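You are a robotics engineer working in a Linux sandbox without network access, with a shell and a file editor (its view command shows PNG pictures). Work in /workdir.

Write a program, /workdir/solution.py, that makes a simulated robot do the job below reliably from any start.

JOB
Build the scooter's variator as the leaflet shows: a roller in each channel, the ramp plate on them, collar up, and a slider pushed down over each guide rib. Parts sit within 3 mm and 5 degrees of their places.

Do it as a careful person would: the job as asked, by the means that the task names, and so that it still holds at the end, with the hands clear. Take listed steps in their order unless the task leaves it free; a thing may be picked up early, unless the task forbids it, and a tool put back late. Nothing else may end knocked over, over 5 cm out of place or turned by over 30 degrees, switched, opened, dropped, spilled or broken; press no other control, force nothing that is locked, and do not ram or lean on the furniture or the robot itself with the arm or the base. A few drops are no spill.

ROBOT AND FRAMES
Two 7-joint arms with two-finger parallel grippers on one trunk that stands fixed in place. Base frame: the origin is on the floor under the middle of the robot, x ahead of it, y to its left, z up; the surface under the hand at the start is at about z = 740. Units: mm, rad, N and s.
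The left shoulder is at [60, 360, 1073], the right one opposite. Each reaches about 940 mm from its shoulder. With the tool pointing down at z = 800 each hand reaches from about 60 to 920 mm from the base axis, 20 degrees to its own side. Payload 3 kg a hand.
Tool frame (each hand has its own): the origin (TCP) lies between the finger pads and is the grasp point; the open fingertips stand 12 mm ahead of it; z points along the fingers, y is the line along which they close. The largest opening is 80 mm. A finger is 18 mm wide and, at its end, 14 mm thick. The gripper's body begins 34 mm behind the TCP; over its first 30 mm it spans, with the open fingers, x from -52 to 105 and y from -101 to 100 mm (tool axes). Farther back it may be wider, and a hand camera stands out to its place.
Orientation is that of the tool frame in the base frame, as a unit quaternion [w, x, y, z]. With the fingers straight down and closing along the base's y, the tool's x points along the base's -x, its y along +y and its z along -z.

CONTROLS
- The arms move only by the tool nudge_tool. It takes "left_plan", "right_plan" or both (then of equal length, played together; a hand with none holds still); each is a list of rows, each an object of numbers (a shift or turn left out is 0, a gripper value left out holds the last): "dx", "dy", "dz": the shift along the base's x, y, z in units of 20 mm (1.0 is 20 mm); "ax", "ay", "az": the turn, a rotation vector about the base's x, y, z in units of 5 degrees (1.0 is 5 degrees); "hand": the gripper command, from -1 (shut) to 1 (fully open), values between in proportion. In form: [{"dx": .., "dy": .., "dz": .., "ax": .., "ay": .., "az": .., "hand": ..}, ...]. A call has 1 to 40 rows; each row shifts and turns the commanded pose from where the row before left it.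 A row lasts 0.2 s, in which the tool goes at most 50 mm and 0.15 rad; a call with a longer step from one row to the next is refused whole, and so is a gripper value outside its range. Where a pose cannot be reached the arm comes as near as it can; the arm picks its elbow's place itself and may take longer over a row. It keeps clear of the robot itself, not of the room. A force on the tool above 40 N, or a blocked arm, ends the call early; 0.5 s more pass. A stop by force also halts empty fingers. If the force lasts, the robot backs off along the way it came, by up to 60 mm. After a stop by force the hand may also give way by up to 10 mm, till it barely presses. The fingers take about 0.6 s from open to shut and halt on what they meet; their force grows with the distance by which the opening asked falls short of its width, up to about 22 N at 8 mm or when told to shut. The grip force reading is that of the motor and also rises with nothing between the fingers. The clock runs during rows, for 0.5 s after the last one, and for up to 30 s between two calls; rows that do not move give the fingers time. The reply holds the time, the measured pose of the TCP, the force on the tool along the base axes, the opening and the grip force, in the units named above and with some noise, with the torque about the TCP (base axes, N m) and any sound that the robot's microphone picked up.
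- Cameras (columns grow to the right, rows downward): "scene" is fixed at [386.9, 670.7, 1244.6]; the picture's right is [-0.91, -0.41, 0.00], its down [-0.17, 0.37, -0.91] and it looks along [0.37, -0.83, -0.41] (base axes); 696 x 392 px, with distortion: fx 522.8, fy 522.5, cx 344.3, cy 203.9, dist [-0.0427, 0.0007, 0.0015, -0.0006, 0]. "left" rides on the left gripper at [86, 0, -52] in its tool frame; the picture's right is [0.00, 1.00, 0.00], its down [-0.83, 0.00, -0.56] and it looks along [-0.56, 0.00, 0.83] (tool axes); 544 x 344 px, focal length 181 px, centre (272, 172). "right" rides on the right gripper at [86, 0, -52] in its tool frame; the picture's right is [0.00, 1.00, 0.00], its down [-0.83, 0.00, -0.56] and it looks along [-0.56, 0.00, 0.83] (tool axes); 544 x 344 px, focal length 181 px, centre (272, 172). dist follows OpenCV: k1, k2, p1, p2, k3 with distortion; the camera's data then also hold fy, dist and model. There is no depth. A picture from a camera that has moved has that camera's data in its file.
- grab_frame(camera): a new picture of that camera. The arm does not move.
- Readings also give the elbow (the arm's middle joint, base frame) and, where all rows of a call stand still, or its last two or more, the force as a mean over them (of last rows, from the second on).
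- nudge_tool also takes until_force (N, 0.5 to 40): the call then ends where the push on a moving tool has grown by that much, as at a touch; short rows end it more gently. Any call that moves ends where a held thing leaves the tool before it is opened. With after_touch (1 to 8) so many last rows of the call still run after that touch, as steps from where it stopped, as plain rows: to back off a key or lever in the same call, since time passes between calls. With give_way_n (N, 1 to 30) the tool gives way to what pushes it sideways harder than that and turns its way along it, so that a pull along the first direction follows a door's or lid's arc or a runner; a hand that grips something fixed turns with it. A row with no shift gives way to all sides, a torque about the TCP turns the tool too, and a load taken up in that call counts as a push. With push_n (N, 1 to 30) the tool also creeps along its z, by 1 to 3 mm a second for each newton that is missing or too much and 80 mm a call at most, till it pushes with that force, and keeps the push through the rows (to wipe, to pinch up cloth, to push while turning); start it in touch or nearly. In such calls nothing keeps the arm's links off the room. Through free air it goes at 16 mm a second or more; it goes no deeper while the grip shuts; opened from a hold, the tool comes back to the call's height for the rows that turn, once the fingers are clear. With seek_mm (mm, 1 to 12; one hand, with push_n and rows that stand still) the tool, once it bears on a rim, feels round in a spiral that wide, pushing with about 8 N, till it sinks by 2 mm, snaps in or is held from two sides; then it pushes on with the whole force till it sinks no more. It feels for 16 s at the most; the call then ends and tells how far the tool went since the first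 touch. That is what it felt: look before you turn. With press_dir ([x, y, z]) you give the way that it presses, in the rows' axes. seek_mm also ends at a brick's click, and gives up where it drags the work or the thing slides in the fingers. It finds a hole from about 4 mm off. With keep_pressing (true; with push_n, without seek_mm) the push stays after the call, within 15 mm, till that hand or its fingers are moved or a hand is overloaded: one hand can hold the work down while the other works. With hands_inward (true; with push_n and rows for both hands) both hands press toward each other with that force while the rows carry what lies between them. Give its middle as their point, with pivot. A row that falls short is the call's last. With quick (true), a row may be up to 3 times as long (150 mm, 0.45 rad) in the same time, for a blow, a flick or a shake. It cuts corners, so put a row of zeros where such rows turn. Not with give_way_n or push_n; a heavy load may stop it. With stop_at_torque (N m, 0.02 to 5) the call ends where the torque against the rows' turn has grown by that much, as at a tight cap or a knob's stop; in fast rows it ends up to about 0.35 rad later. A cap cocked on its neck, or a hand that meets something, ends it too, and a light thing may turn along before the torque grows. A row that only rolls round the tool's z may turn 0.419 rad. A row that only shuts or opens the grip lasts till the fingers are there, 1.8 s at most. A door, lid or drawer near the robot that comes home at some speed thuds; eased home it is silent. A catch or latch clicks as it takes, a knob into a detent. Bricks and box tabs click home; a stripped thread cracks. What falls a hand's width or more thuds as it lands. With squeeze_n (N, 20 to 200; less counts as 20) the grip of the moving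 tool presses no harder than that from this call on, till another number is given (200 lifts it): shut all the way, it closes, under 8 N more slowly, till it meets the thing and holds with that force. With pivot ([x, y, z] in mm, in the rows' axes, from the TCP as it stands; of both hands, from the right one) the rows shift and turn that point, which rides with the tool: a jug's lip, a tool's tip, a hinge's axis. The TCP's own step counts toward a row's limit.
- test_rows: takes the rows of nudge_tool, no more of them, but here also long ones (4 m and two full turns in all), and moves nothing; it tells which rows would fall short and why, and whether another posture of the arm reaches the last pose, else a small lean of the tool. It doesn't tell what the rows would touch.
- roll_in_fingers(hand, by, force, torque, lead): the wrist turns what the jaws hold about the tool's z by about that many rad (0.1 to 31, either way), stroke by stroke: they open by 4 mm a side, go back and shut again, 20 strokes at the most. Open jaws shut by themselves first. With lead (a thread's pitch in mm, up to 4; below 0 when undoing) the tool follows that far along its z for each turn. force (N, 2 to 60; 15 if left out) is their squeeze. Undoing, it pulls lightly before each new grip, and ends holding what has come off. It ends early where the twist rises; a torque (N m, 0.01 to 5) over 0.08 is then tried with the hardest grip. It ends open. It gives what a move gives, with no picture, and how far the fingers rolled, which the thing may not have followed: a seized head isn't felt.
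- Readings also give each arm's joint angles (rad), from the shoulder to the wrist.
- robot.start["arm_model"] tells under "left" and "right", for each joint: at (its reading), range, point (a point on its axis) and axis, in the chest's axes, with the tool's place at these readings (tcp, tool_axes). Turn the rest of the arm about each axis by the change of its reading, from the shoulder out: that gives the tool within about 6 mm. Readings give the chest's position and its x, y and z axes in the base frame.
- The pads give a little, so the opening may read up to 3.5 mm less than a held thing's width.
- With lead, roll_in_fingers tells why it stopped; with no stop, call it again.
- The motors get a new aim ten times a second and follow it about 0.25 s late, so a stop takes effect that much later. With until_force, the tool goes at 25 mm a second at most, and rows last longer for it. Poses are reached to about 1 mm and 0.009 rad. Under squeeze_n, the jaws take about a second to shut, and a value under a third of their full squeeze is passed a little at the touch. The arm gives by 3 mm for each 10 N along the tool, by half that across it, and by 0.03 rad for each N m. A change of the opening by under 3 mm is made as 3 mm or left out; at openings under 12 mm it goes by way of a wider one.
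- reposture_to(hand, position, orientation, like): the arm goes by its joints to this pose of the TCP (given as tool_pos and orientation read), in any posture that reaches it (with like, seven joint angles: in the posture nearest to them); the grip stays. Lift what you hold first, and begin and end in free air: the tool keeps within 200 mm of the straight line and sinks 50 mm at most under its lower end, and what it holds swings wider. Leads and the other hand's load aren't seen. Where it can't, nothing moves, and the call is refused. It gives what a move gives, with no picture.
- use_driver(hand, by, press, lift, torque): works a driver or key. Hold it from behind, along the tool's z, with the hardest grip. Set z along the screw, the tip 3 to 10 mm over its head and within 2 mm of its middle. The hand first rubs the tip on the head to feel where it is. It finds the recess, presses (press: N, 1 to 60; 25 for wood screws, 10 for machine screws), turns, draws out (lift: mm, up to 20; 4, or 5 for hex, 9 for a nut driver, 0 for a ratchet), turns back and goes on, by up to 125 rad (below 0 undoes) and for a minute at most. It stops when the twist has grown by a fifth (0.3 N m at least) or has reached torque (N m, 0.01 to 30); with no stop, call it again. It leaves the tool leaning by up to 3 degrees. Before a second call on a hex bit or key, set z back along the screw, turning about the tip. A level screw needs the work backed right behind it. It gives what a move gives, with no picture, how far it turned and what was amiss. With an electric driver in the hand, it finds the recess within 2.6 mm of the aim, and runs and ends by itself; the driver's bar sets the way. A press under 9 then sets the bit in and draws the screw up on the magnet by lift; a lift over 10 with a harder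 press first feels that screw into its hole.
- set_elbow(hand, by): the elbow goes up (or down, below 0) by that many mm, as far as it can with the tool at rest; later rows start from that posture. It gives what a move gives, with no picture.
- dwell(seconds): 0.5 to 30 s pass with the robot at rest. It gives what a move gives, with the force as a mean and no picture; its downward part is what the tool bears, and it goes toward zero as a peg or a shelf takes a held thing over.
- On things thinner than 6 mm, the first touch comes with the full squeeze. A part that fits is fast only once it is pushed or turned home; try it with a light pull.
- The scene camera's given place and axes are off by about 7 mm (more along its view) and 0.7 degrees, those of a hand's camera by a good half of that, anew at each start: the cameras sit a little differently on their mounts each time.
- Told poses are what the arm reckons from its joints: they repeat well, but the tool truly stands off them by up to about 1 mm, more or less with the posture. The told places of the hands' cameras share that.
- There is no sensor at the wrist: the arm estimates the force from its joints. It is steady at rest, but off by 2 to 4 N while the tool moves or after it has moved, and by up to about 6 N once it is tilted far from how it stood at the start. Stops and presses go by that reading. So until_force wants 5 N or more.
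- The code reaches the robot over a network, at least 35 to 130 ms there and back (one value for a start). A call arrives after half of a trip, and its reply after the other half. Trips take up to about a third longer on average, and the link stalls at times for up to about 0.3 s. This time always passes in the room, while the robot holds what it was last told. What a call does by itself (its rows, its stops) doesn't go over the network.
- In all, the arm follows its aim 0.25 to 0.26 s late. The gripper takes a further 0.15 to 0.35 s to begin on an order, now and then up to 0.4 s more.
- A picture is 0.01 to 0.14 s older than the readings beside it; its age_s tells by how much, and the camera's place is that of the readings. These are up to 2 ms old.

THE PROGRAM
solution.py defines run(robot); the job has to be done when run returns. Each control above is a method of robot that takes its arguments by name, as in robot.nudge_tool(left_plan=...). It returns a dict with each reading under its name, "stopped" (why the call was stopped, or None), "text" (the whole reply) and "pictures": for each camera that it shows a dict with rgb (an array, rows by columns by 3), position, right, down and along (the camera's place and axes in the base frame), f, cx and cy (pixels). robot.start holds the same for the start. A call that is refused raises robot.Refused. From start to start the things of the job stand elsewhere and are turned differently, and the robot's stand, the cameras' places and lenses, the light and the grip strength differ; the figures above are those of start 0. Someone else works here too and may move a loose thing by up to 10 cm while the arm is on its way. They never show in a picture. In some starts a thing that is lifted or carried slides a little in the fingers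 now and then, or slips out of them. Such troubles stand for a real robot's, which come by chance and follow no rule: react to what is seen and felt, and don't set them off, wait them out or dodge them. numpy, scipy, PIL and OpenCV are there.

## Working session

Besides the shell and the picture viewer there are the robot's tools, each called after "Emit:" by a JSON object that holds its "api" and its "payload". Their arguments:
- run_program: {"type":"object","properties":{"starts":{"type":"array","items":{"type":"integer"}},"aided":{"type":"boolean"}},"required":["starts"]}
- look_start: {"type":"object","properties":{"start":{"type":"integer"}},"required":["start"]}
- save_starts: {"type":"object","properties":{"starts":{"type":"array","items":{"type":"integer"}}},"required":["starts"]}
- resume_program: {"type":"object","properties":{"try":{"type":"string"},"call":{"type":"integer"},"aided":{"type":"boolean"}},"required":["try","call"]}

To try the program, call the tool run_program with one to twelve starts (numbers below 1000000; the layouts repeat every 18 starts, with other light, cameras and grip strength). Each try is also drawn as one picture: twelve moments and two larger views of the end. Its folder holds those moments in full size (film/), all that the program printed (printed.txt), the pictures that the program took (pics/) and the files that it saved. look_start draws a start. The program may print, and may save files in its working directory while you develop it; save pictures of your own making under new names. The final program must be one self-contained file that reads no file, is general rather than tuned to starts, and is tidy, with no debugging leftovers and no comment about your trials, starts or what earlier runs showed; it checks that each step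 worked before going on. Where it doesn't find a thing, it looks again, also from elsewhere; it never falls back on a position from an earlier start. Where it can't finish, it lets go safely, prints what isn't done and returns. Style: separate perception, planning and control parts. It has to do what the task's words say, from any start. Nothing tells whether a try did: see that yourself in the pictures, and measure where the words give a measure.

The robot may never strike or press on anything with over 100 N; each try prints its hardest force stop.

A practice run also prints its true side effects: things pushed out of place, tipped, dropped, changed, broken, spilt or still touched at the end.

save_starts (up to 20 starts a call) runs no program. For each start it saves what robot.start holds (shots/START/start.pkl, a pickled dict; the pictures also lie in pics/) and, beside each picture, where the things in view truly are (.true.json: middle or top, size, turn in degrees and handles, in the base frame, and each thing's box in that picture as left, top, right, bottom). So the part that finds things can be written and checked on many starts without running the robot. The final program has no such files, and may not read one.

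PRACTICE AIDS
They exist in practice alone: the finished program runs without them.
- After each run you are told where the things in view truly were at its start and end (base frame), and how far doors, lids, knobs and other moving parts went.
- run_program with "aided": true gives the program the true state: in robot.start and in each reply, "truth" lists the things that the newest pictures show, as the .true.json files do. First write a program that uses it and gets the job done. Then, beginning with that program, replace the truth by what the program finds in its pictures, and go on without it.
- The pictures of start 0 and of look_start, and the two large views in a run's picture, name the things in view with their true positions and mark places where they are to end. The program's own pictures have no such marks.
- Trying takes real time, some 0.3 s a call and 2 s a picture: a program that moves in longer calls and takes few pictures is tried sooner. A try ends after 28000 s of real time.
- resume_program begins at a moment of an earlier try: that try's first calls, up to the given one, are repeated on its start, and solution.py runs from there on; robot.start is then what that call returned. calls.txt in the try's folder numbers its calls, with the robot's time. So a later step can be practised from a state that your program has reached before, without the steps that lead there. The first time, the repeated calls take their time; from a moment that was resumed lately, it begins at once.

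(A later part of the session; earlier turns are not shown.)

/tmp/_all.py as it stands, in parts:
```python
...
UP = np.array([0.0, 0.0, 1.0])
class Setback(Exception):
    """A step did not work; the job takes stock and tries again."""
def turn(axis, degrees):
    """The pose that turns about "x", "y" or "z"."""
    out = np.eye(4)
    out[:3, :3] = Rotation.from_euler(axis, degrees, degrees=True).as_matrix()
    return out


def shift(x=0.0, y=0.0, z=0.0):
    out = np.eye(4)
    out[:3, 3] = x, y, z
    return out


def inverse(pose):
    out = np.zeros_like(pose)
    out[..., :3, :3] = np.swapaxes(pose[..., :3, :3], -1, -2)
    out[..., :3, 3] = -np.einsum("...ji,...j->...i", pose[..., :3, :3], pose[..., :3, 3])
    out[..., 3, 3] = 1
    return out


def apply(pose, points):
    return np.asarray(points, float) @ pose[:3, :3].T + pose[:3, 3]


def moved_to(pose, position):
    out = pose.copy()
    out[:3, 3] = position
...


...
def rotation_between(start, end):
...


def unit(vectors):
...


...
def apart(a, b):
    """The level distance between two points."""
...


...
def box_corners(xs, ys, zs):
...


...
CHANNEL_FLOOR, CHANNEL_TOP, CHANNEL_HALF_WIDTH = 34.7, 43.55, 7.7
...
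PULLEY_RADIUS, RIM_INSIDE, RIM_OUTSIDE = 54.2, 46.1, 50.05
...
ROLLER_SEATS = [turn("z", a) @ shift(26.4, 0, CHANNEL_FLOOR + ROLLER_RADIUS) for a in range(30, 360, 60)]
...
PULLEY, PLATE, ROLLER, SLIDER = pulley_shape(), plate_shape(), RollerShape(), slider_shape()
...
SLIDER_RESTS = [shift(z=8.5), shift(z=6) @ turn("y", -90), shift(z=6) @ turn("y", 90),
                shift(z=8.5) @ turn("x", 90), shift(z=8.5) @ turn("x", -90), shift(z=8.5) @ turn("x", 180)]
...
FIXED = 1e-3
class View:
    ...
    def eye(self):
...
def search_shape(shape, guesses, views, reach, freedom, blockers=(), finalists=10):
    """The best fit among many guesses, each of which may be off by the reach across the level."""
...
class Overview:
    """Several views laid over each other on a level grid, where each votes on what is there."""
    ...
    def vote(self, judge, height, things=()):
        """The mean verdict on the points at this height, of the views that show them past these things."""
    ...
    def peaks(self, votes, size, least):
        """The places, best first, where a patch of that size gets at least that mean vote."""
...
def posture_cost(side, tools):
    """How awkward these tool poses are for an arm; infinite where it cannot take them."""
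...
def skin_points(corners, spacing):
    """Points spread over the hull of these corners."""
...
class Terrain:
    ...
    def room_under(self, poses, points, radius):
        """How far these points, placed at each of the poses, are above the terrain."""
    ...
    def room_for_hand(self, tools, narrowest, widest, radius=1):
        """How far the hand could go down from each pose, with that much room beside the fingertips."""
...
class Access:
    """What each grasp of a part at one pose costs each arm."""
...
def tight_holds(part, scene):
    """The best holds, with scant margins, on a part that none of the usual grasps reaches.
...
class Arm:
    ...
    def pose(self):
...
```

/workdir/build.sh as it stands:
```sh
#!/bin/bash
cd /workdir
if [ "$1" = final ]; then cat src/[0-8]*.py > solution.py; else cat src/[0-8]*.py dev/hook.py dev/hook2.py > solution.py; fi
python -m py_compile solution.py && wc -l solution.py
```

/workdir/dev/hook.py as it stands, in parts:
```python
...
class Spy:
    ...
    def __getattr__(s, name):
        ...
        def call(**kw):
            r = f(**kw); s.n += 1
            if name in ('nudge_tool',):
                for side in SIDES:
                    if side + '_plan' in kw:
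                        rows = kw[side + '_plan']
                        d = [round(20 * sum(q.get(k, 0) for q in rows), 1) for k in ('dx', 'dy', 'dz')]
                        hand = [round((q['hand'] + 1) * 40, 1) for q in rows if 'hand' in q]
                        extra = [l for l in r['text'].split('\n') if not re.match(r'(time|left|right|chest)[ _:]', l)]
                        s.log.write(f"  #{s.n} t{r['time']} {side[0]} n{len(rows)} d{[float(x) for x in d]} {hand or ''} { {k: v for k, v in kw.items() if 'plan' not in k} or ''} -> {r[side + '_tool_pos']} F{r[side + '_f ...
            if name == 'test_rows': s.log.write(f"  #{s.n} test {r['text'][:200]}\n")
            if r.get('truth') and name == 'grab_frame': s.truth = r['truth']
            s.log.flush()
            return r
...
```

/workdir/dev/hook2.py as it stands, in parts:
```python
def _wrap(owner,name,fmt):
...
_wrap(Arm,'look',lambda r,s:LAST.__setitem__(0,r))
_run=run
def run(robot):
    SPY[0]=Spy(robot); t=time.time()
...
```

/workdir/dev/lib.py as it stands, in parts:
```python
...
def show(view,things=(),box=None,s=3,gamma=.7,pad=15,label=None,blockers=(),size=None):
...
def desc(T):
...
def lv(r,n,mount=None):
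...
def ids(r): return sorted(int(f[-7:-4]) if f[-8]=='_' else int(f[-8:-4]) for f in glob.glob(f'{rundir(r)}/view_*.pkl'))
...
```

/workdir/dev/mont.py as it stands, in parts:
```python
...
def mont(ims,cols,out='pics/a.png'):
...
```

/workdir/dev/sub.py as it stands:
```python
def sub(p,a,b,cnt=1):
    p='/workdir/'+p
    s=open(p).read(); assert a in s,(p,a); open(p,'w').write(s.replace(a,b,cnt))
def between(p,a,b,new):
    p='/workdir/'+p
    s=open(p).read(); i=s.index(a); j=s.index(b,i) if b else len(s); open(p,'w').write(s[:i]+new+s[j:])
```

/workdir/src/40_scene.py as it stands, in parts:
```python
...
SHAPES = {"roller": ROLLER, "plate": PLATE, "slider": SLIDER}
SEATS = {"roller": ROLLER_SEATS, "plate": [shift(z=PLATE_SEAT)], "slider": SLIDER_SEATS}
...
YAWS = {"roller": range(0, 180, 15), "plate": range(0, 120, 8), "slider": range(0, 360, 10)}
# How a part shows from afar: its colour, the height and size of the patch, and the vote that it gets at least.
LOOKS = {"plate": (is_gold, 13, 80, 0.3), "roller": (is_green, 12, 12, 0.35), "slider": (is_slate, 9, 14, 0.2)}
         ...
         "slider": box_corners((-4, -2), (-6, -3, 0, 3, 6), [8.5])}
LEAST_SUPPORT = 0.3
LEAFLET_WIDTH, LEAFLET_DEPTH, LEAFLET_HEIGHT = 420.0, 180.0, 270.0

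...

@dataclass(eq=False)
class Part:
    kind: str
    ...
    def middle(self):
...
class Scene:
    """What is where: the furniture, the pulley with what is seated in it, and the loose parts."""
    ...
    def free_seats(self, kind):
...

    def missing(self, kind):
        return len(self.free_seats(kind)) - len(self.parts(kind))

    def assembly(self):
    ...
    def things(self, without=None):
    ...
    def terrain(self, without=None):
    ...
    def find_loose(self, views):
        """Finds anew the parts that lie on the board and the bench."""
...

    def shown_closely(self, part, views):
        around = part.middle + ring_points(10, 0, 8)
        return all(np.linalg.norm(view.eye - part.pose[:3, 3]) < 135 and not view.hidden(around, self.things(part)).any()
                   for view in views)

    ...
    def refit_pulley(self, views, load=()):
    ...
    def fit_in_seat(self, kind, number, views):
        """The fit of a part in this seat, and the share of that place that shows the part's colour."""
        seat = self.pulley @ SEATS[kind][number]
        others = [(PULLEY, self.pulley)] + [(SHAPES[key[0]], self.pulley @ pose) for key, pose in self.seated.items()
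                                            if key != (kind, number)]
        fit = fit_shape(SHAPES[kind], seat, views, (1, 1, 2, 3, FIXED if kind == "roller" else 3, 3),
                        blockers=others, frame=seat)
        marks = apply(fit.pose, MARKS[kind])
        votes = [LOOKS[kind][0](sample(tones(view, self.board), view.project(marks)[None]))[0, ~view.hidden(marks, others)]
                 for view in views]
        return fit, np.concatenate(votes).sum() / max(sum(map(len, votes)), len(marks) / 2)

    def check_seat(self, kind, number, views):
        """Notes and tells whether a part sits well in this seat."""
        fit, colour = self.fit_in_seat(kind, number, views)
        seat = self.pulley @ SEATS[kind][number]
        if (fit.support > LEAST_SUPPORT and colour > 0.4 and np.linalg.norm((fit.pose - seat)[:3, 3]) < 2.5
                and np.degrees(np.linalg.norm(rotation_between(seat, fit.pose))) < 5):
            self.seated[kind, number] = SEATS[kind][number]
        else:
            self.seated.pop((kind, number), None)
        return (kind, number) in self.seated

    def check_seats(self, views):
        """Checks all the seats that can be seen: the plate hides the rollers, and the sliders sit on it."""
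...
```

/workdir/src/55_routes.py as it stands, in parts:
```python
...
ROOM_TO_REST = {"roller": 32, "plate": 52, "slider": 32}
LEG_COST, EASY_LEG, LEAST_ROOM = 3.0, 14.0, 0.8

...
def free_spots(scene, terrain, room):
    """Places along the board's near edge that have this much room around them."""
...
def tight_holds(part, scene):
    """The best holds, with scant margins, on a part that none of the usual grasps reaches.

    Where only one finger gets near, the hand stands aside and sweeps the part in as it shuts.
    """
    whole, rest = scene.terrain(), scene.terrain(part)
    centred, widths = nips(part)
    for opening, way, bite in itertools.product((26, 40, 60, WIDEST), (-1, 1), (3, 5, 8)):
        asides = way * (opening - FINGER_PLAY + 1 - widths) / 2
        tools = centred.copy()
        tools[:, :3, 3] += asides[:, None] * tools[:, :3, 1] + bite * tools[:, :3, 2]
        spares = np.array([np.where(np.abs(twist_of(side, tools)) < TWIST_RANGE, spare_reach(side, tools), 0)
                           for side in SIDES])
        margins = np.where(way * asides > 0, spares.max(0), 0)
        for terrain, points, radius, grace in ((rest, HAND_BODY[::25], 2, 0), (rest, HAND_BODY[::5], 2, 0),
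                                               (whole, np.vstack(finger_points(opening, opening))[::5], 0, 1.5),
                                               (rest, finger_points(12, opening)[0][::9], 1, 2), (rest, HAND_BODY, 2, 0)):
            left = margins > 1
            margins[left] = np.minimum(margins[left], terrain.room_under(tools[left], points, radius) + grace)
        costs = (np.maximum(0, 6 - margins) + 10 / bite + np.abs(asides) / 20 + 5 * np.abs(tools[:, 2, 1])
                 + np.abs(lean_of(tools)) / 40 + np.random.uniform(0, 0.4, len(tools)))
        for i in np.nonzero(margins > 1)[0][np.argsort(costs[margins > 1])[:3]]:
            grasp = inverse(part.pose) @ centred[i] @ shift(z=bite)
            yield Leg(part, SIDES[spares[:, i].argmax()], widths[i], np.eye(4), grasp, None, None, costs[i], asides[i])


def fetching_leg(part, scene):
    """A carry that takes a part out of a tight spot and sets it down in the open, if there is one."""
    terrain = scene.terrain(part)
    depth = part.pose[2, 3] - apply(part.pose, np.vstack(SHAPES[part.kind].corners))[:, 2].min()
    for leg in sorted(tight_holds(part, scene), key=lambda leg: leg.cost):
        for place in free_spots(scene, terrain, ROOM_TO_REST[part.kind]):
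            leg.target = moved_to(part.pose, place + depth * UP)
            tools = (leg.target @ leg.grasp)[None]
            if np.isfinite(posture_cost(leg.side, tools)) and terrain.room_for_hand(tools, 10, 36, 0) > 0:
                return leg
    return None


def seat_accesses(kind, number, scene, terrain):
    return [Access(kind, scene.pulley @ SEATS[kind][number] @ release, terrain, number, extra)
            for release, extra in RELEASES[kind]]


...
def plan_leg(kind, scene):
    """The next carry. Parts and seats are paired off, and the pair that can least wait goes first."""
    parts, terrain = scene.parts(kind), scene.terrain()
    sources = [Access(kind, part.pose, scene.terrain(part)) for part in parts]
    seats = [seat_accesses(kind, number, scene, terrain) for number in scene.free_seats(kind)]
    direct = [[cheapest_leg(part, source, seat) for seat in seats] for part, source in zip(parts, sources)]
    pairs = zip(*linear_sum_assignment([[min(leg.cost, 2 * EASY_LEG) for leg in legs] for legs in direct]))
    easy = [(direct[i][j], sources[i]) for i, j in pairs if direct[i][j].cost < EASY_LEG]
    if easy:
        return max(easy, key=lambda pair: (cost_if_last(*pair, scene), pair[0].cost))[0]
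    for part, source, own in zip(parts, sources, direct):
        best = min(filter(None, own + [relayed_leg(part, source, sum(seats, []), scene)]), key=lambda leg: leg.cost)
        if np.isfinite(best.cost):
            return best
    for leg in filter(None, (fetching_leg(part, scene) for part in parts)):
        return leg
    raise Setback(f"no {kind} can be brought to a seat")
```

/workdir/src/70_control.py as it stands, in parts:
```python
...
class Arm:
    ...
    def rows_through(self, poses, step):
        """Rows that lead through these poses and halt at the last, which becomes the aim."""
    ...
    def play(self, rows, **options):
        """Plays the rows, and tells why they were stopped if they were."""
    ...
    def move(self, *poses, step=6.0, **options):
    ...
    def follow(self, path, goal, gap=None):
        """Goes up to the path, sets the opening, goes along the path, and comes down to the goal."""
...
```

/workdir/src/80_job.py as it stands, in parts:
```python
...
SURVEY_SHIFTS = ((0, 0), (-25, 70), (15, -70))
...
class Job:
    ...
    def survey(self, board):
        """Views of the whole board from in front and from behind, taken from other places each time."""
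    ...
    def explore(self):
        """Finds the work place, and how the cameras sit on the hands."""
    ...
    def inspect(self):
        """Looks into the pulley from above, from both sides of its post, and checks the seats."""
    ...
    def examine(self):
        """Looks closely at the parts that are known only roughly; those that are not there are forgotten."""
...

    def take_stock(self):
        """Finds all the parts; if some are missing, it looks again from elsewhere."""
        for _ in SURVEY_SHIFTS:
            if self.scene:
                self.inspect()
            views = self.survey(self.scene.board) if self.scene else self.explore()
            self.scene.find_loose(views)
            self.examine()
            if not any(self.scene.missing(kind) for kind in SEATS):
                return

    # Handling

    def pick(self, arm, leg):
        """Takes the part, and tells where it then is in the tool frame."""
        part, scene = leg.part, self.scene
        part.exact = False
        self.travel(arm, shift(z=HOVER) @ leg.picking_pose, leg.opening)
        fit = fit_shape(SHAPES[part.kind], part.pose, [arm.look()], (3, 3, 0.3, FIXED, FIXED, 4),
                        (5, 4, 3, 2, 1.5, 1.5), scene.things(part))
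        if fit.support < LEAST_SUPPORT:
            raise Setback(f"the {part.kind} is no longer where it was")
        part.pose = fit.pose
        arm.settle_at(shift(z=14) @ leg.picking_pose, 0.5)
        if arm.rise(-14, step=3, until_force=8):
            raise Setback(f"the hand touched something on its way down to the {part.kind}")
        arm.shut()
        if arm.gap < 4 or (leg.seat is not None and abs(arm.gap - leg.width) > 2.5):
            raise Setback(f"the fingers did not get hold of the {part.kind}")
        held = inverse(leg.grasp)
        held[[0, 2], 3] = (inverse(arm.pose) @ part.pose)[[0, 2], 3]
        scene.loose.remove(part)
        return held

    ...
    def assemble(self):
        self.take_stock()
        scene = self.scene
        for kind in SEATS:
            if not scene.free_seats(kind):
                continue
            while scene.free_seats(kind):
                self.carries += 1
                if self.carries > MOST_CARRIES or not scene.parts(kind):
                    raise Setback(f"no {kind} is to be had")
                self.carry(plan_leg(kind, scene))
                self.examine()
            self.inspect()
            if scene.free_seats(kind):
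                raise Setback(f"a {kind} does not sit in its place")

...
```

```bash
cd /workdir/dev; python - <<'E'
from sub import *
between('src/70_control.py','    def follow(','    def open_to','''    def follow(self, path, goal, gap=None):
        """Goes up to the path, sets the opening, goes along the path, and comes down gently to the goal."""
        self.aim = self.pose
        rows = self.rows_through(path[:1], 20.0)
        if gap is not None and abs(gap - self.gap) > 2:
            rows += [{"hand": float(gap / 40 - 1)}, {}]
        stopped = self.play(rows + self.rows_through(path[1:], 35.0))
        for _ in range(2):
            if not stopped and not self.is_at(goal, 2.0):
                self.aim = self.pose
                stopped = self.move(goal, until_force=10)
        self.aim = self.pose
        if stopped or not self.is_at(goal, 3.0):
            raise Setback(f"the {self.side} arm did not get there ({stopped or 'out of reach'})")

    def is_at(self, goal, tolerance):
        return (np.linalg.norm((self.pose - goal)[:3, 3]) < tolerance
                and np.linalg.norm(rotation_between(self.pose, goal)) < tolerance / 100)

    def rise(self, height, step=6.0, **options):
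        return self.move(shift(z=height) @ self.aim, step=step, **options)

    def settle_at(self, goal, tolerance):
        """Comes to the goal, and hunts about it till it is that exact along the closing line."""
        bias = np.zeros(3)
        for wander in (0, 0, 0.6, -0.6, 0.3, -0.9, 0.9, -0.3):
            stopped = self.move(shift(*(bias + wander * unit(goal[:3, 0] * [1, 1, 0]))) @ goal, until_force=8)
            if stopped or not self.is_at(goal, 4.0):
                raise Setback(f"the {self.side} hand was held up ({stopped or 'out of reach'})")
            miss = (goal - self.pose)[:3, 3]
            if abs(miss @ goal[:3, 1]) <= tolerance and np.linalg.norm(miss) < 1.3:
                break
            bias = np.clip(bias + 0.6 * miss, -2, 2)
        self.aim = shift(*-miss) @ goal

''')
E
cd ..; sed -n '/def fit_in_seat/,$p' src/40_scene.py | head -5; cat > dev/t16.py <<'E'
from lib import *
V=[lv(15,n) for n in (4,8,11,14,17,20,24,27)]
m={v.side:lv(15,n).mount for n in (91,116) for v in [lv(15,n)]}
for v in V: v.mount=m[v.side]
sc=Scene(V); sc.find_loose(V)
pickle.dump((sc.board,sc.pulley),open('/tmp/s.pkl','wb'))
ims=[]
for ns in ((91,94),(116,119),(1000,1003)):
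    al=ids(15); ns=[min(al,key=lambda a:abs(a-n)) for n in ns]
    W=[lv(15,n) for n in ns]; print(ns)
    ov=Overview(W,sc.board,sc.pulley[:2,3],(66,66))
    for judge in (is_green,is_slate,is_gold):
        vt=ov.vote(judge,754+52); ims.append(cv2.cvtColor(cv2.resize(np.uint8(vt*255),None,fx=4,fy=4),cv2.COLOR_GRAY2BGR))
        print(judge.__name__,[(p.round(),round(m,2)) for p,m in ov.peaks(vt,12,.35)][:6])
mont(ims,3,'/workdir/pics/a.png')
E
cd dev; python t16.py; grep -n "inspect done" -B14 ../runs/015_start0/trace.txt | tail -32 | cut -c1-150
```

```text
    def fit_in_seat(self, kind, number, views):
        """The fit of a part in this seat, and the share of that place that shows the part's colour."""
        seat = self.pulley @ SEATS[kind][number]
        others = [(PULLEY, self.pulley)] + [(SHAPES[key[0]], self.pulley @ pose) for key, pose in self.seated.items()
                                            if key != (kind, number)]
[91, 94]
is_green [(array([793., -64.]), 0.97)]
is_slate [(array([727., -55.]), 0.97), (array([795., -19.]), 0.93), (array([793., -82.]), 0.92), (array([736., -25.]), 0.91), (array([727., -38.]), 0.89), (array([733., -70.]), 0.89)]
is_gold []
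[116, 119]
is_green [(array([793., -64.]), 0.98)]
is_slate [(array([793., -82.]), 0.91), (array([795., -19.]), 0.9), (array([726., -49.]), 0.9), (array([729., -65.]), 0.79), (array([781., -10.]), 0.78), (array([735., -25.]), 0.73)]
is_gold []
[1000, 1003]
is_green [(array([796., -73.]), 0.99), (array([745., -62.]), 0.96), (array([748., -37.]), 0.95), (array([771., -25.]), 0.92), (array([793., -44.]), 0.83), (array([787., -59.]), 0.75)]
is_slate [(array([729., -56.]), 0.98), (array([792., -17.]), 0.96), (array([745., -17.]), 0.92), (array([786., -86.]), 0.88), (array([733., -40.]), 0.85), (array([759.,  -8.]), 0.82)]
is_gold [(array([793., -35.]), 0.51)]
--
1137-  #1019 look right [ 749.4 -170.3  867.5] roll 180 lean -25 F [ 0.2 -1.6  2.2] gap 79.7
1138-find_loose [('p', [804, -215, 764], 1), ('s', [762, 84, 763], 1), ('s', [620, -4, 763], 1), ('s', [860, -117, 763], 1)] (4.7s)
1139-  #1020 t2218.5 r n7 d[-50.1, 92.6, -24.0]   -> [698.7, -77.6, 843.2] F[-1.8, -2.0, 2.1] gap 79.7 0.1  ['stops so far: 3, the hardest at 45 N']
1140-  #1022 look right [698.9 -77.9 843.4] roll 180 lean -15 F [-1.8 -2.2  2.2] gap 79.7
1141-  #1023 t2221.4 r n5 d[0.0, 56.0, 0.0]   -> [698.7, -21.5, 843.5] F[0.7, -2.4, 0.5] gap 79.7 0.1  ['stops so far: 3, the hardest at 45 N']
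1142-  #1025 look right [698.8 -21.8 843.4] roll 180 lean -15 F [ 0.7 -2.4  0.6] gap 79.7
1143-refit_pulley ([768.9, -50.0, 754.8], [56.5, -0.0, 0.0]) 
1144-fit_in_seat plate 0 ([0.4, 0.0, 0.8], [0.3, 0.8, -0.2]) sup 0.38 len 754 col 0.06 
1145-fit_in_seat roller 0 ([-0.5, 0.0, 0.9], [-0.2, -0.0, -2.5]) sup 0.77 len 247 col 0.95 
1146-fit_in_seat roller 1 ([-1.0, -0.0, 0.9], [-1.7, -0.0, -0.3]) sup 0.66 len 143 col 0.98 
1147-fit_in_seat roller 2 ([-0.2, -0.0, 1.0], [-0.2, -0.0, -0.4]) sup 0.65 len 144 col 0.97 
1148-fit_in_seat roller 3 ([0.6, 0.3, 3.9], [4.5, -0.1, 2.0]) sup 0.61 len 205 col 0.00 
1149-fit_in_seat roller 4 ([-0.3, 0.4, 0.3], [-3.6, -0.0, -0.1]) sup 0.28 len 79 col 1.00 
1150-fit_in_seat roller 5 ([-0.2, 0.3, -0.9], [-1.4, -0.0, -3.3]) sup 0.26 len 74 col 0.22 
1151:inspect done 
--
1169-  #1046 t2279.3 l n7 d[0.0, 0.0, 30.0]   -> [790.0, 68.5, 892.3] F[2.1, 0.6, -2.8] gap 79.9 0.2  ['stops so far: 3, the hardest at 45 N']
1170-withdraw done 
1171-  #1047 t2281.5 l n7 d[-87.9, -73.6, -54.1]   -> [701.4, -5.0, 838.4] F[1.2, -1.2, -1.7] gap 79.9 0.0  ['stops so far: 3, the hardest at 45 N']
1172-  #1049 look left [701.6  -4.8 838.6] roll 165 lean -15 F [ 1.2 -1.3 -1.8] gap 79.9
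1173-  #1050 t2284.5 l n5 d[0.0, -56.0, 0.0]   -> [701.5, -60.9, 838.5] F[0.2, 0.1, -0.9] gap 79.9 0.2  ['stops so far: 3, the hardest at 45 N']
1174-  #1052 look left [701.5 -60.8 838.6] roll 165 lean -15 F [ 0.2  0.1 -0.8] gap 79.9
1175-refit_pulley ([769.0, -49.7, 755.0], [56.7, -0.0, 0.0]) 
1176-fit_in_seat plate 0 ([0.0, -0.1, 0.6], [-0.3, 0.2, -0.1]) sup 0.35 len 700 col 0.06 
1177-fit_in_seat roller 0 ([-1.6, 0.4, 2.4], [-0.2, 0.0, 0.9]) sup 0.79 len 219 col 0.95 
1178-fit_in_seat roller 1 ([-0.8, 0.1, 0.6], [-2.8, -0.0, -0.1]) sup 0.66 len 151 col 0.94 
1179-fit_in_seat roller 2 ([0.0, 0.0, 0.5], [-0.3, -0.0, -1.1]) sup 0.62 len 148 col 0.96 
1180-fit_in_seat roller 3 ([1.3, -0.1, 5.6], [2.3, 0.0, -1.1]) sup 0.61 len 223 col 0.00 
1181-fit_in_seat roller 4 ([0.4, 0.7, -0.9], [-2.5, 0.0, 0.3]) sup 0.25 len 76 col 1.00 
1182-fit_in_seat roller 5 ([0.1, 0.4, -0.9], [-0.9, -0.0, -2.3]) sup 0.26 len 74 col 0.30 
1183:inspect done 
```

```bash
cd /workdir/dev; python - <<'E'
from sub import *
sub('src/40_scene.py','''@dataclass(eq=False)
class Part:''','''def locate_fallen(kind, place, views, terrain, things, more_guesses=()):
    """The best fit of a part that has fallen onto other things near that place, and lies there any way up."""
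    guesses = np.array([shift(*(place[:2] + offset[:2])) @ turn("z", yaw) @ tumble for tumble in TUMBLES[kind]
                        for yaw in range(0, 120 if kind == "plate" else 360, 15)
                        for offset in box_corners((-3, 0, 3), (-3, 0, 3), [0])])
    guesses[:, 2, 3] -= terrain.room_under(guesses, skin_points(np.vstack(SHAPES[kind].corners), 2), 0)
    blockers = [(shape, pose) for shape, pose in things if apart(pose[:3, 3], place) < 100]
    return search_shape(SHAPES[kind], [*guesses, *more_guesses], views, 1.6, (2, 2, 2, 10, 10, 10), blockers, 24)[0]


@dataclass(eq=False)
class Part:''')
sub('src/40_scene.py','''# How a part shows''','''TUMBLES = {"roller": [turn("x", angle) for angle in (0, 25, 50, 90)], "slider": SLIDER_RESTS,
           "plate": [np.eye(4)] + [turn("z", angle) @ turn("x", 12) @ turn("z", -angle) for angle in range(0, 360, 60)]}
# How a part shows''')
sub('src/40_scene.py','''    def shown_closely''','''    def find_fallen(self, kind, views):
        """Finds parts that lie in the pulley but not in a seat."""
        judge, _, size, least = LOOKS[kind]
        overview = Overview(views, self.board, self.pulley[:2, 3], (50 + size,) * 2)
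        votes = overview.vote(judge, self.pulley[2, 3] + SEATS[kind][0][2, 3] + 8, self.assembly()[1:])
        votes *= np.linalg.norm(overview.places - self.pulley[:2, 3], axis=-1) < (99 if kind == "plate" else RIM_INSIDE - 2)
        fits = []
        for place, _ in overview.peaks(votes, size, 2 * least)[:self.missing(kind) + 3]:
            unseated = [shift(z=z) @ self.pulley @ SEATS[kind][number] for number in self.free_seats(kind)
                        for z in range(3, 16, 2) if apart((self.pulley @ SEATS[kind][number])[:3, 3], place) < 12]
            fits.append(locate_fallen(kind, place, views, self.terrain(), self.things(), unseated))
        for fit in sorted(fits, key=lambda fit: -fit.merit):
            if fit.support > 1.4 * LEAST_SUPPORT and self.missing(kind) and all(
                    np.linalg.norm((fit.pose - pose)[:3, 3]) > 10 for _, pose in self.things()):
                self.loose.append(Part(kind, fit.pose, exact=True))
        return fits

    def shown_closely''')
E
cat > t16.py <<'E'
from lib import *
import time
V=[lv(15,n) for n in (4,8,11,14,17,20,24,27)]
m={v.side:lv(15,n).mount for n in (91,116) for v in [lv(15,n)]}
for v in V: v.mount=m[v.side]
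sc=Scene(V)
ims=[]
for ns in ((91,94),(116,119),(142,145),(1049,1052)):
    W=[lv(15,n) for n in ns]; sc.loose=[]; sc.seated={}
    sc.refit_pulley(W); sc.check_seats(W); t=time.time()
    F=sc.find_fallen('roller',W); print(ns,list(sc.seated),len(sc.loose),'%.1fs'%(time.time()-t))
    for f in F: print('   ',desc(f.pose)[0],f.pose[:3,1].round(2),round(f.support,2),round(f.merit))
    for w in W: ims.append(show(w,[(ROLLER,p.pose) for p in sc.loose],size=380,pad=30))
    if ns[0]==91:
      for seated in ([],[3],[5],[3,5]):
        sc.seated={('roller',i):ROLLER_SEATS[i] for i in seated}; part=sc.loose[0]
        a=Access('roller',part.pose,sc.terrain(part)); print('   seated',seated,'usual',np.isfinite(a.costs).sum(1))
        t=time.time(); H=sorted(tight_holds(part,sc),key=lambda l:l.cost); print('   ',len(H),'%.1fs'%(time.time()-t))
        for l in H[:2]:
            T=l.picking_pose
            print('      ',l.side,'cost %.1f w %.1f aside %.1f'%(l.cost,l.width,l.aside),np.round(Rotation.from_matrix(T[:3,:3]*[-1,1,-1]).as_euler('ZYX',degrees=True)),apply(inverse(T),part.pose[:3,3]).round(1),(inverse(T)@part.pose)[:3,1].round(2),flush=True)
mont(ims,4,'/workdir/pics/a.png')
E
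timeout 560 python -u t16.py
```

```text
(91, 94) [] 1 1.7s
    [791.8, -62.98, 803.09] [ 0.87 -0.49  0.01] 0.75 160
   seated [] usual [0 0]
    61 26.9s
       right cost 2.6 w 17.7 aside -1.6 [-30. -16.   0.] [-0.4  1.7 13. ] [-0.96  0.02  0.27]
       right cost 2.6 w 17.7 aside -1.6 [-30. -13.   0.] [-0.7  1.7 12.8] [-0.98  0.02  0.22]
   seated [3] usual [0 0]
    51 25.5s
       right cost 7.0 w 18.2 aside 1.4 [159.  27.  12.] [-0.5 -1.4 14.9] [0.89 0.05 0.46]
       right cost 7.3 w 18.4 aside -8.3 [-30. -16. -12.] [-0.4  8.3 14.7] [-0.96  0.07  0.26]
   seated [5] usual [0 0]
    55 24.8s
       right cost 5.8 w 20.8 aside -7.1 [-48.  -1.  -0.] [-2.4  7.2 13.4] [-0.95  0.32  0.01]
       right cost 5.8 w 20.8 aside -7.1 [-48.  -6.  -0.] [-2.1  7.2 13.1] [-0.94  0.32  0.09]
   seated [3, 5] usual [0 0]
    10 24.2s
       right cost 8.9 w 21.1 aside -16.9 [ 27. -16.  -3.] [ 6.7 17.  15. ] [-0.54 -0.82  0.19]
       right cost 8.9 w 21.1 aside -17.0 [ 27. -15.  -3.] [ 6.6 17.  15. ] [-0.54 -0.82  0.17]
(116, 119) [] 1 1.5s
    [792.04, -63.59, 803.04] [-0.87  0.49 -0.03] 0.71 162
(142, 145) [] 1 1.5s
    [792.25, -62.91, 802.83] [-0.87  0.49 -0.06] 0.78 188
(1049, 1052) [('roller', 1), ('roller', 2)] 4 6.2s
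    [788.96, -64.11, 805.51] [ 0.59 -0.68  0.44] 0.59 123
    [770.39, -25.45, 801.85] [-1.    0.07 -0.03] 0.78 137
    [793.08, -38.57, 802.69] [-0.26  0.5   0.83] 0.68 172
    [795.69, -76.11, 813.74] [-0.72 -0.69 -0.07] 0.62 127
```

View /workdir/pics/a.png

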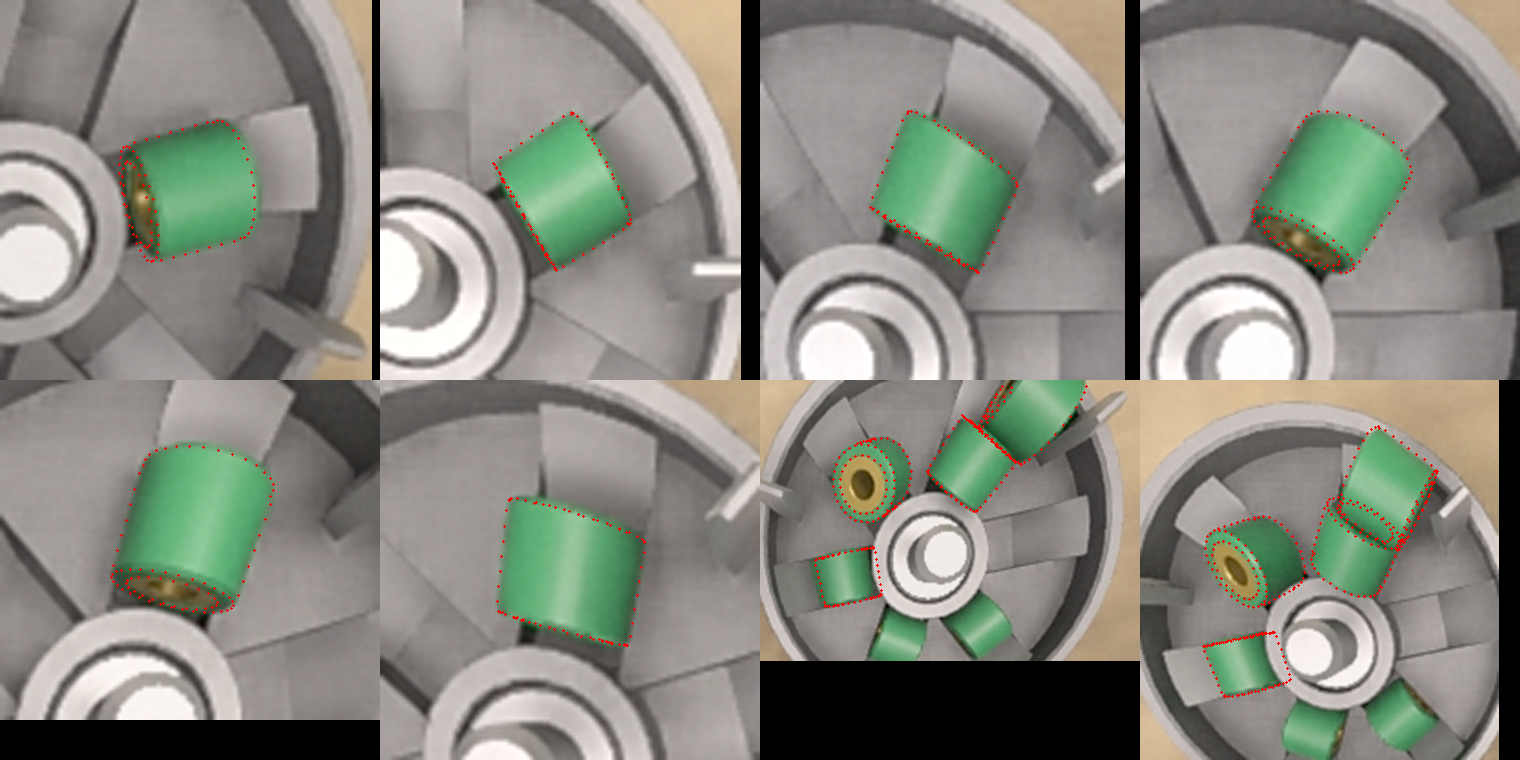

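```bash
cd /workdir/dev; python - <<'E'
from sub import *
sub('src/40_scene.py','''(1, 1, 2, 3, FIXED if kind == "roller" else 3, 3),
                        blockers=others, frame=seat)''','''SEAT_PLAY[kind], blockers=others, frame=seat)''')
sub('src/40_scene.py','''LEAST_SUPPORT = 0.3
''','''SEAT_PLAY = {"roller": (0.5, 0.5, 0.3, 2, FIXED, 2), "plate": (1, 1, 2, 3, 3, 3), "slider": (1, 1, 2, 3, 3, 3)}
LEAST_SUPPORT = 0.3
''')
sub('src/40_scene.py','''        return fits

    def shown''','''
    def shown''')
sub('src/40_scene.py','''if (fit.support > LEAST_SUPPORT and colour > 0.4''','''if (fit.support > 0.42 and colour > 0.4''')
sub('src/40_scene.py','''    def missing(self, kind):''','''    def in_pulley(self, part):
        return apart(part.middle, self.pulley[:3, 3]) < RIM_OUTSIDE and part.middle[2] > self.pulley[2, 3] + CHANNEL_FLOOR

    def next_kind(self):
        return next(filter(self.free_seats, SEATS), None)

    def missing(self, kind):''')
sub('src/55_routes.py','''        margins = np.where(way * asides > 0, spares.max(0), 0)
''','''        margins = np.where(way * asides > 0, spares.max(0), 0)
        margins[np.random.permutation(np.nonzero(margins > 1)[0])[MOST_TRIED:]] = 0
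''')
sub('src/55_routes.py','''LEG_COST, EASY_LEG, LEAST_ROOM = 3.0, 14.0, 0.8''','''LEG_COST, EASY_LEG, LEAST_ROOM, MOST_TRIED = 3.0, 14.0, 0.8, 30000''')
sub('src/55_routes.py','''    parts, terrain = scene.parts(kind), scene.terrain()
''','''    fallen = sorted(filter(scene.in_pulley, scene.loose), key=lambda part: -part.middle[2])
    if fallen:
        return first_fetching_leg(fallen, scene)
    parts, terrain = scene.parts(kind), scene.terrain()
''')
between('src/55_routes.py','    for leg in filter(None, (fetching_leg',None,'''    return first_fetching_leg(parts, scene)
''')
between('src/55_routes.py','def fetching_leg','def seat_accesses','''def first_fetching_leg(parts, scene):
    """A carry that takes one of these parts out of a tight spot and sets it down in the open."""
    for part in parts:
        terrain = scene.terrain(part)
        depth = part.pose[2, 3] - apply(part.pose, np.vstack(SHAPES[part.kind].corners))[:, 2].min()
        for leg in sorted(tight_holds(part, scene), key=lambda leg: leg.cost):
            for place in free_spots(scene, terrain, ROOM_TO_REST[part.kind]):
                leg.target = moved_to(part.pose, place + depth * UP)
                tools = (leg.target @ leg.grasp)[None]
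                if np.isfinite(posture_cost(leg.side, tools)) and terrain.room_for_hand(tools, 10, 36, 0) > 0:
                    return leg
    raise Setback(f"there is no way to take hold of the {parts[0].kind}")


''')
between('src/80_job.py','    def take_stock','    # Handling','''    def take_stock(self):
        """Finds all the parts; if some are missing, it looks again from elsewhere."""
        for _ in SURVEY_SHIFTS:
            from_above = self.inspect() if self.scene else None
            views = self.survey(self.scene.board) if self.scene else self.explore()
            self.scene.find_loose(views)
            self.examine()
            for kind in filter(self.scene.missing, SEATS):
                from_above = from_above or self.inspect()
                self.scene.find_fallen(kind, from_above)
            if not any(map(self.scene.missing, SEATS)):
                return

''')
sub('src/80_job.py','''(3, 3, 0.3, FIXED, FIXED, 4),
''','''(3, 3, 0.3, FIXED, FIXED, 4),
''')
sub('dev/hook2.py','''_run=run
''','''_wrap(Scene,'find_fallen',lambda r,s,k,v:f'{k} {[desc(p.pose) for p in s.loose if s.in_pulley(p)]}')
MOST_SETBACKS=4
_run=run
''')
sub('dev/hook.py','''if not re.match(r'(time|left|right|chest)[ _:]', l)]''','''if not re.match(r'(time|left|right|chest|stopped|stops)[ _:]', l)]''')
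sub('dev/hook.py','''{r['stopped'] or ''}''','''{(r['stopped'] or '').split(';')[0]}''')
E
cd ..; ./build.sh
```

```text
1767 solution.py
```

Emit:
{"api": "run_program", "payload": {"starts": [0,3], "aided": true}}

```text
start 0: the program ran to its end; ended at 952 s after 482 calls; force stops 0; side effects: none; picture: runs/016_start0/film.png
truly, at the start (base frame, mm): roller weight middle [799.0, 155.0, 768.0], turned -90.0 degrees; roller weight middle [799.0, 100.0, 768.0], turned -90.0 degrees; roller weight middle [799.0, 45.0, 768.0], turned -90.0 degrees; roller weight middle [719.0, 155.0, 768.0], turned -90.0 degrees; roller weight middle [719.0, 100.0, 768.0], turned -90.0 degrees; roller weight middle [719.0, 45.0, 768.0], turned -90.0 degrees; ramp plate middle [804.0, -215.0, 771.0], turned -50.0 degrees; guide slider middle [762.0, 84.0, 762.0], turned 179.0 degrees; guide slider middle [860.0, -117.0, 762.0], turned 4.0 degrees; guide slider middle [620.0, -4.0, 762.0], turned -111.0 degrees; variator pulley middle [769.0, -50.0, 799.0], turned -90.0 degrees; variator board middle [744.0, -50.0, 780.0], turned -90.0 degrees
truly, at the end (base frame, mm): ramp plate middle [768.0, -50.0, 814.0], turned 31.0 degrees; guide slider middle [787.0, -17.0, 810.0], turned 61.0 degrees; guide slider middle [788.0, -83.0, 810.0], turned -61.0 degrees; guide slider middle [731.0, -51.0, 810.0], turned -179.0 degrees
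Setback: the left arm did not get there (stopped in row 12 (left hand): the held thing left the tool; the commanded pose is now the measured one).
Setback: the slider did not go down its rib.
Setback: the right arm did not get there (stopped in row 7 (right hand): the held thing left the tool; the commanded pose is now the measured one).
The variator is built.
calls 482 real 787 cpu 90

start 3: the program ran to its end; ended at 353 s after 175 calls; force stops 0; side effects: none; picture: runs/016_start3/film.png
truly, at the start (base frame, mm): roller weight middle [799.0, 155.0, 768.0], turned -90.0 degrees; roller weight middle [799.0, 100.0, 768.0], turned -90.0 degrees; roller weight middle [799.0, 45.0, 768.0], turned -90.0 degrees; roller weight middle [719.0, 155.0, 768.0], turned -90.0 degrees; roller weight middle [719.0, 100.0, 768.0], turned -90.0 degrees; roller weight middle [719.0, 45.0, 768.0], turned -90.0 degrees; ramp plate middle [804.0, -215.0, 771.0], turned -50.0 degrees; guide slider middle [870.0, 110.0, 762.0], turned 136.0 degrees; guide slider middle [713.0, -123.0, 762.0], turned -83.0 degrees; guide slider middle [615.0, -167.0, 762.0], turned -24.0 degrees; variator pulley middle [769.0, -50.0, 799.0], turned -90.0 degrees
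truly, at the end (base frame, mm): roller weight middle [799.0, 155.0, 768.0], turned -90.0 degrees; roller weight middle [799.0, 100.0, 768.0], turned -90.0 degrees; roller weight middle [796.0, -9.0, 763.0], turned -99.0 degrees; roller weight middle [719.0, 155.0, 768.0], turned -90.0 degrees; roller weight middle [719.0, 100.0, 768.0], turned -90.0 degrees; roller weight middle [719.0, 45.0, 768.0], turned -90.0 degrees; ramp plate middle [804.0, -215.0, 771.0], turned -50.0 degrees; guide slider middle [870.0, 110.0, 762.0], turned 136.0 degrees; guide slider middle [713.0, -123.0, 762.0], turned -83.0 degrees; guide slider middle [615.0, -167.0, 762.0], turned -24.0 degrees
Setback: the left arm did not get there (stopped in row 7 (left hand): the held thing left the tool; the commanded pose is now the measured one).
Setback: there is no place to look from.
Setback: there is no place to look from.
Setback: there is no place to look from.
calls 175 real 282 cpu 46
```

```bash
cd /workdir; T=runs/016_start0/trace.txt; grep -E "===|!!|left the tool|^pick|aim_at|fit_in_seat|find_f|refit" $T | sed 's/plan_leg //; s/\.0\b//g' | cut -c1-170 | awk '/===/{n=0} !/fit_in_seat/||n++<1'; echo; grep -B6 -m1 "left the tool" runs/016_start3/trace.txt | cut -c1-200
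```

```text
=== roller left w14 aside 0 from ([798.8, 45.3, 768.2], [90.3, 0, 0]) seat 4 cost 9.6 lean 10->15 target [793. -64. 804.] (4.2s)
pick found ([799.2, 45.3, 768.3], [91.1, -0, 0]) held ([-3.3, -0, 15.2], [180, 0, 180]) plan [-3.5, -0, 14] 
refit_pulley ([769.5, -50, 754.7], [60.1, -0, -0]) 
aim_at_seat in hand ([-4.8, 0.1, 14.4], [0.4, -0, -0.1]) vs [-3.3, -0, 15.2] sup 0.33 
fit_in_seat roller 4 ([-0.4, 0.7, -0.2], [0.2, 0, -0.6]) sup 0.94 len 36 col 0.22 
refit_pulley ([769, -50, 754.2], [60.3, -0, -0]) 
=== roller left w14 aside 0 from ([799, 155.3, 768.3], [90.5, 0, 0]) seat 0 cost 10.1 lean 0->10 target [769. -22. 806.] (3.4s)
pick found ([798.9, 155, 768.2], [91.2, 0, 0]) held ([6.8, 0, 11.4], [0, 0, 180]) plan [6.5, 0, 11] 
refit_pulley ([769.3, -50.2, 754.5], [60.3, -0, -0]) 
aim_at_seat in hand ([8, 0.2, 10.6], [-1.2, 0, 0.1]) vs [6.8, 0, 11.4] sup 0.73 
fit_in_seat roller 0 ([-0, 0.1, 0.1], [0.9, 0, -0.3]) sup 0.62 len 78 col 0.87 
=== roller right w14 aside 0 from ([719, 155.3, 768.3], [90.1, 0, 0]) seat 3 cost 11.7 lean 25->0 target [769. -78. 805.] (2.7s)
pick found ([718.9, 153.7, 768.4], [89.8, 0, 0]) held ([4.6, 0, 15.3], [0, 0, 180]) plan [5, 0, 15] 
refit_pulley ([769.1, -49.9, 754.2], [60.1, -0, -0]) 
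aim_at_seat in hand ([5.6, 0.1, 14.4], [0.1, -0, 0.1]) vs [4.6, 0, 15.3] sup 0.65 
fit_in_seat roller 3 ([0.1, 0, -0.1], [0.1, 0, -0.1]) sup 0.77 len 82 col 1.00 
=== roller right w14 aside 0 from ([719.1, 100.4, 768.6], [90.2, -0, -0]) seat 5 cost 10.7 lean 10->0 target [793. -36. 805.] (2.2s)
pick found ([719, 99, 768.7], [89.3, 0, -0]) held ([-5.3, -0, 15.9], [0, 0, 180]) plan [-5, -0, 15] 
refit_pulley ([769.2, -50, 754.3], [60.1, -0, -0]) 
aim_at_seat in hand ([-7.8, -0, 17.6], [-1.2, 0, 0.7]) vs [-5.3, -0, 15.9] sup 0.72 
fit_in_seat roller 5 ([-0.7, 0.1, -0.2], [0.5, -0, 0.1]) sup 0.72 len 57 col 1.00 
=== roller left w14 aside 0 from ([799.4, 100.3, 768.7], [89.3, -0, 0]) seat 1 cost 10 lean -0->5 target [745. -36. 805.] (1.6s)
pick found ([798.6, 100.1, 768.5], [88.9, -0, 0]) held ([6.5, -0, 14.3], [180, 0, 180]) plan [6.5, -0, 14] 
  #171 t307.1 l n16 d[-48.4, -131.9, 46.1]   -> [761.6, -4.2, 844.3] F[1.5, -0.4, -2.2] gap 0 15.9 stopped in row 12 (left hand): the held thing left the tool 
!! aim_at_seat the left arm did not get there (stopped in row 12 (left hand): the held thing left the tool; the commanded pose is now the measured one)
!! assemble the left arm did not get there (stopped in row 12 (left hand): the held thing left the tool; the commanded pose is now the measured one)
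refit_pulley ([769, -50, 754.4], [60.4, -0, -0]) 
fit_in_seat plate 0 ([0.3, -0.2, 0.6], [-2.2, 0.6, 0.1]) sup 0.39 len 749 col 0.00 
=== roller left w14 aside 0 from ([764.4, 19.5, 763.2], [124.4, -0, -0]) seat 1 cost 10.8 lean 10->-0 target [745. -36. 805.] (1.5s)
pick found ([765.4, 19.2, 763.2], [125.9, -0, -0]) held ([-5.7, -0, 15.4], [180, 0, 180]) plan [-5, -0, 15] 
refit_pulley ([769.1, -49.7, 754.2], [60.3, -0, -0]) 
aim_at_seat in hand ([-6.6, 0.1, 16.6], [-0.6, -0, -0.3]) vs [-5.7, -0, 15.4] sup 0.72 
fit_in_seat roller 1 ([0.3, -0.4, 0.1], [0.6, 0, -0.1]) sup 0.87 len 89 col 0.95 
=== roller right w14 aside 0 from ([719.2, 45.3, 768.3], [90.7, -0, -0]) seat 2 cost 9.3 lean 0->0 target [745. -64. 805.] 
pick found ([718.9, 44.3, 768.5], [89, -0, -0]) held ([5.2, 0, 16.1], [0, 0, 180]) plan [5, 0, 15] 
refit_pulley ([769.3, -50.1, 754.4], [60.2, -0, -0]) 
aim_at_seat in hand ([6.2, -0.1, 14.8], [0.4, 0, 0.5]) vs [5.2, 0, 16.1] sup 0.66 
fit_in_seat roller 2 ([0.2, 0.3, 0], [0.5, -0, 0.7]) sup 0.73 len 77 col 1.00 
refit_pulley ([768.8, -50, 754.4], [60.1, -0, -0]) 
=== plate right w28 aside 0 from ([803.8, -215, 764.1], [97.8, -0, -0]) seat 0 cost 4.9 lean 0->0 target [769. -50. 807.] 
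pick found ([803.6, -214.9, 764], [99.9, -0, -0]) held ([0.1, -0, 17.5], [-165, 0, -180]) plan [-0, -0, 18] 
refit_pulley ([769.1, -49.9, 754], [60.2, -0, -0]) 
aim_at_seat in hand ([-0.2, 0.1, 17.6], [-0.5, 0, -0.2]) vs [0.1, -0, 17.5] sup 0.60 
fit_in_seat plate 0 ([-0, -0.3, 0.2], [0.2, 0.2, -0.2]) sup 0.78 len 476 col 1.00 
refit_pulley ([768.8, -49.9, 754.6], [60.1, -0, -0]) 
=== slider right w17 aside 0 from ([859.9, -117.4, 762.6], [4.4, -0, -0]) seat 2 cost 8.4 lean -15->-15 target [788. -83. 811.] 
pick found ([860, -117.2, 762.6], [4.1, -0, -0]) held ([-5.6, -0, 13.2], [0, -15, 180]) plan [-5.1, -0, 12.9] 
refit_pulley ([768.6, -49.1, 753.9], [60, -0, -0]) 
aim_at_seat in hand ([-6.6, 0, 13.2], [0.7, 0.2, 0.5]) vs [-5.6, -0, 13.2] sup 0.57 
!! assemble the slider did not go down its rib
refit_pulley ([768.5, -50.3, 754.5], [60.2, -0, -0]) 
fit_in_seat plate 0 ([0.2, 0.1, -0.1], [1, -0, -0.2]) sup 0.85 len 1652 col 0.54 
=== slider right w17 aside 0 from ([859.7, -117.6, 763.4], [4.1, -0, -0]) seat 2 cost 8.4 lean -15->-15 target [788. -83. 811.] 
pick found ([860.1, -117.4, 763.3], [4.6, -0, -0]) held ([-5, -0, 12.9], [0, -15, 180]) plan [-5.1, -0, 12.9] 
refit_pulley ([769.1, -49.8, 754.1], [59.6, -0, -0]) 
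aim_at_seat in hand ([-7.2, 0.1, 13.9], [1.2, 0, 0.9]) vs [-5, -0, 12.9] sup 0.63 
fit_in_seat slider 2 ([-0.7, 0.5, -0.1], [0.4, -1.1, -1.8]) sup 0.85 len 125 col 0.85 
=== slider right w17 aside 0 from ([620.5, -4.1, 762.8], [-111.5, -0, 0]) seat 1 cost 5 lean -0->0 target [731. -50. 810.] 
pick found ([620.4, -4.2, 762.6], [-111.1, -0, 0]) held ([0.3, -0, 12.4], [0, 0, 180]) plan [-0, -0, 13] 
refit_pulley ([769.1, -50.3, 754], [60.2, -0, -0]) 
aim_at_seat in hand ([0.4, -0.2, 11.6], [-0.4, -1.2, -0.6]) vs [0.3, -0, 12.4] sup 0.44 
fit_in_seat slider 1 ([-0, 0, 0.9], [1.6, 3, -1.8]) sup 0.60 len 104 col 0.82 
=== slider left w12 aside 0 from ([762.2, 84.4, 763.1], [179.8, 0, -0]) seat None cost 10.2 lean -0->-0 target [616. -10. 762.] (8.5s)
pick found ([762.3, 83.9, 763.1], [178.6, 0, 0]) held ([-0.9, -0, 7.4], [-90, 0, 180]) plan [-0, -0, 8.2] 
=== slider right w17 aside 0 from ([616.1, -10.7, 763.3], [90.2, 0, -0]) seat 0 cost 6.1 lean 7->8 target [788. -17. 810.] 
pick found ([615.8, -11.4, 763.1], [89.9, 0, -0]) held ([0.7, -0, 14.7], [180, -7.5, 180]) plan [0.6, -0, 14.2] 
  #403 t786.8 r n11 d[171.7, -5.2, 67.9]   -> [691.7, -13.8, 842.5] F[0.6, 0.4, 1.9] gap 0 17.8 stopped in row 7 (right hand): the held thing left the tool 
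!! aim_at_seat the right arm did not get there (stopped in row 7 (right hand): the held thing left the tool; the commanded pose is now the measured one)
!! assemble the right arm did not get there (stopped in row 7 (right hand): the held thing left the tool; the commanded pose is now the measured one)
refit_pulley ([768.8, -50.1, 754], [61, -0, -0]) 
fit_in_seat plate 0 ([-0.2, 0.3, 0.1], [0.7, 0.1, -0.1]) sup 0.77 len 1191 col 0.70 
=== slider left w12 aside 0 from ([642.4, -10.9, 763], [84.4, 0, -0]) seat None cost 10.2 lean 0->-0 target [616. -10. 762.] (8.5s)
pick found ([643.3, -11, 763], [85.1, -0, -0]) held ([-0.3, -0, 7.9], [90, 0, 180]) plan [-0, -0, 8.2] 
=== slider right w17 aside 0 from ([616.6, -10, 763.2], [-0.3, -0, 0]) seat 0 cost 6.1 lean 8->8 target [787. -17. 810.] 
pick found ([615.8, -10, 762.9], [0, -0, 0]) held ([0.6, -0, 14.4], [180, -7.5, 180]) plan [0.6, -0, 14.2] 
refit_pulley ([768.9, -50.2, 754.4], [60.9, -0, -0]) 
aim_at_seat in hand ([-0.6, 0.2, 14.7], [0.6, -2.5, -0.8]) vs [0.6, -0, 14.4] sup 0.71 
fit_in_seat slider 0 ([-0, 0.2, 0], [1.3, -0.8, 1.2]) sup 0.85 len 132 col 1.00 
refit_pulley ([768.7, -50, 754.2], [60.9, -0, -0]) 

  #88 look left [797.9  46.5 807.1] roll -89 lean 10 F [ 0.1 -1.1 -1.8] gap 20.0
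  #89 t158.0 l n3 d[1.1, -0.3, -10.1]  {'until_force': 8} -> [799.0, 45.8, 796.6] F[0.3, -0.6, -0.4] gap 20.0 0.0  
  #90 t159.8 l n6 d[0.0, 0.0, -14.0]  {'until_force': 8} -> [798.8, 46.1, 782.7] F[-0.6, 2.0, 0.6] gap 20.0 0.0  
  #91 t161.4 l n3 d[0.0, 0.0, 0.0] [0.0]  -> [798.9, 46.2, 782.9] F[-0.3, 2.1, 0.9] gap 13.0 29.0  
pick found ([798.6, 43.7, 767.3], [87.8, 0.0, -0.0]) held ([0.2, -0.0, 15.8], [0.0, 0.0, 180.0]) plan [-0.0, -0.0, 15.0] 
  #92 t163.4 l n7 d[0.0, 0.0, 15.0]   -> [798.9, 45.8, 798.0] F[0.9, 1.0, -1.8] gap 13.0 29.1  
  #93 t165.3 l n9 d[-30.1, -115.3, 57.0]   -> [782.9, -16.2, 855.7] F[0.8, 2.6, -1.4] gap 0.0 22.9 stopped in row 7 (left hand): the held thing left the tool 
```

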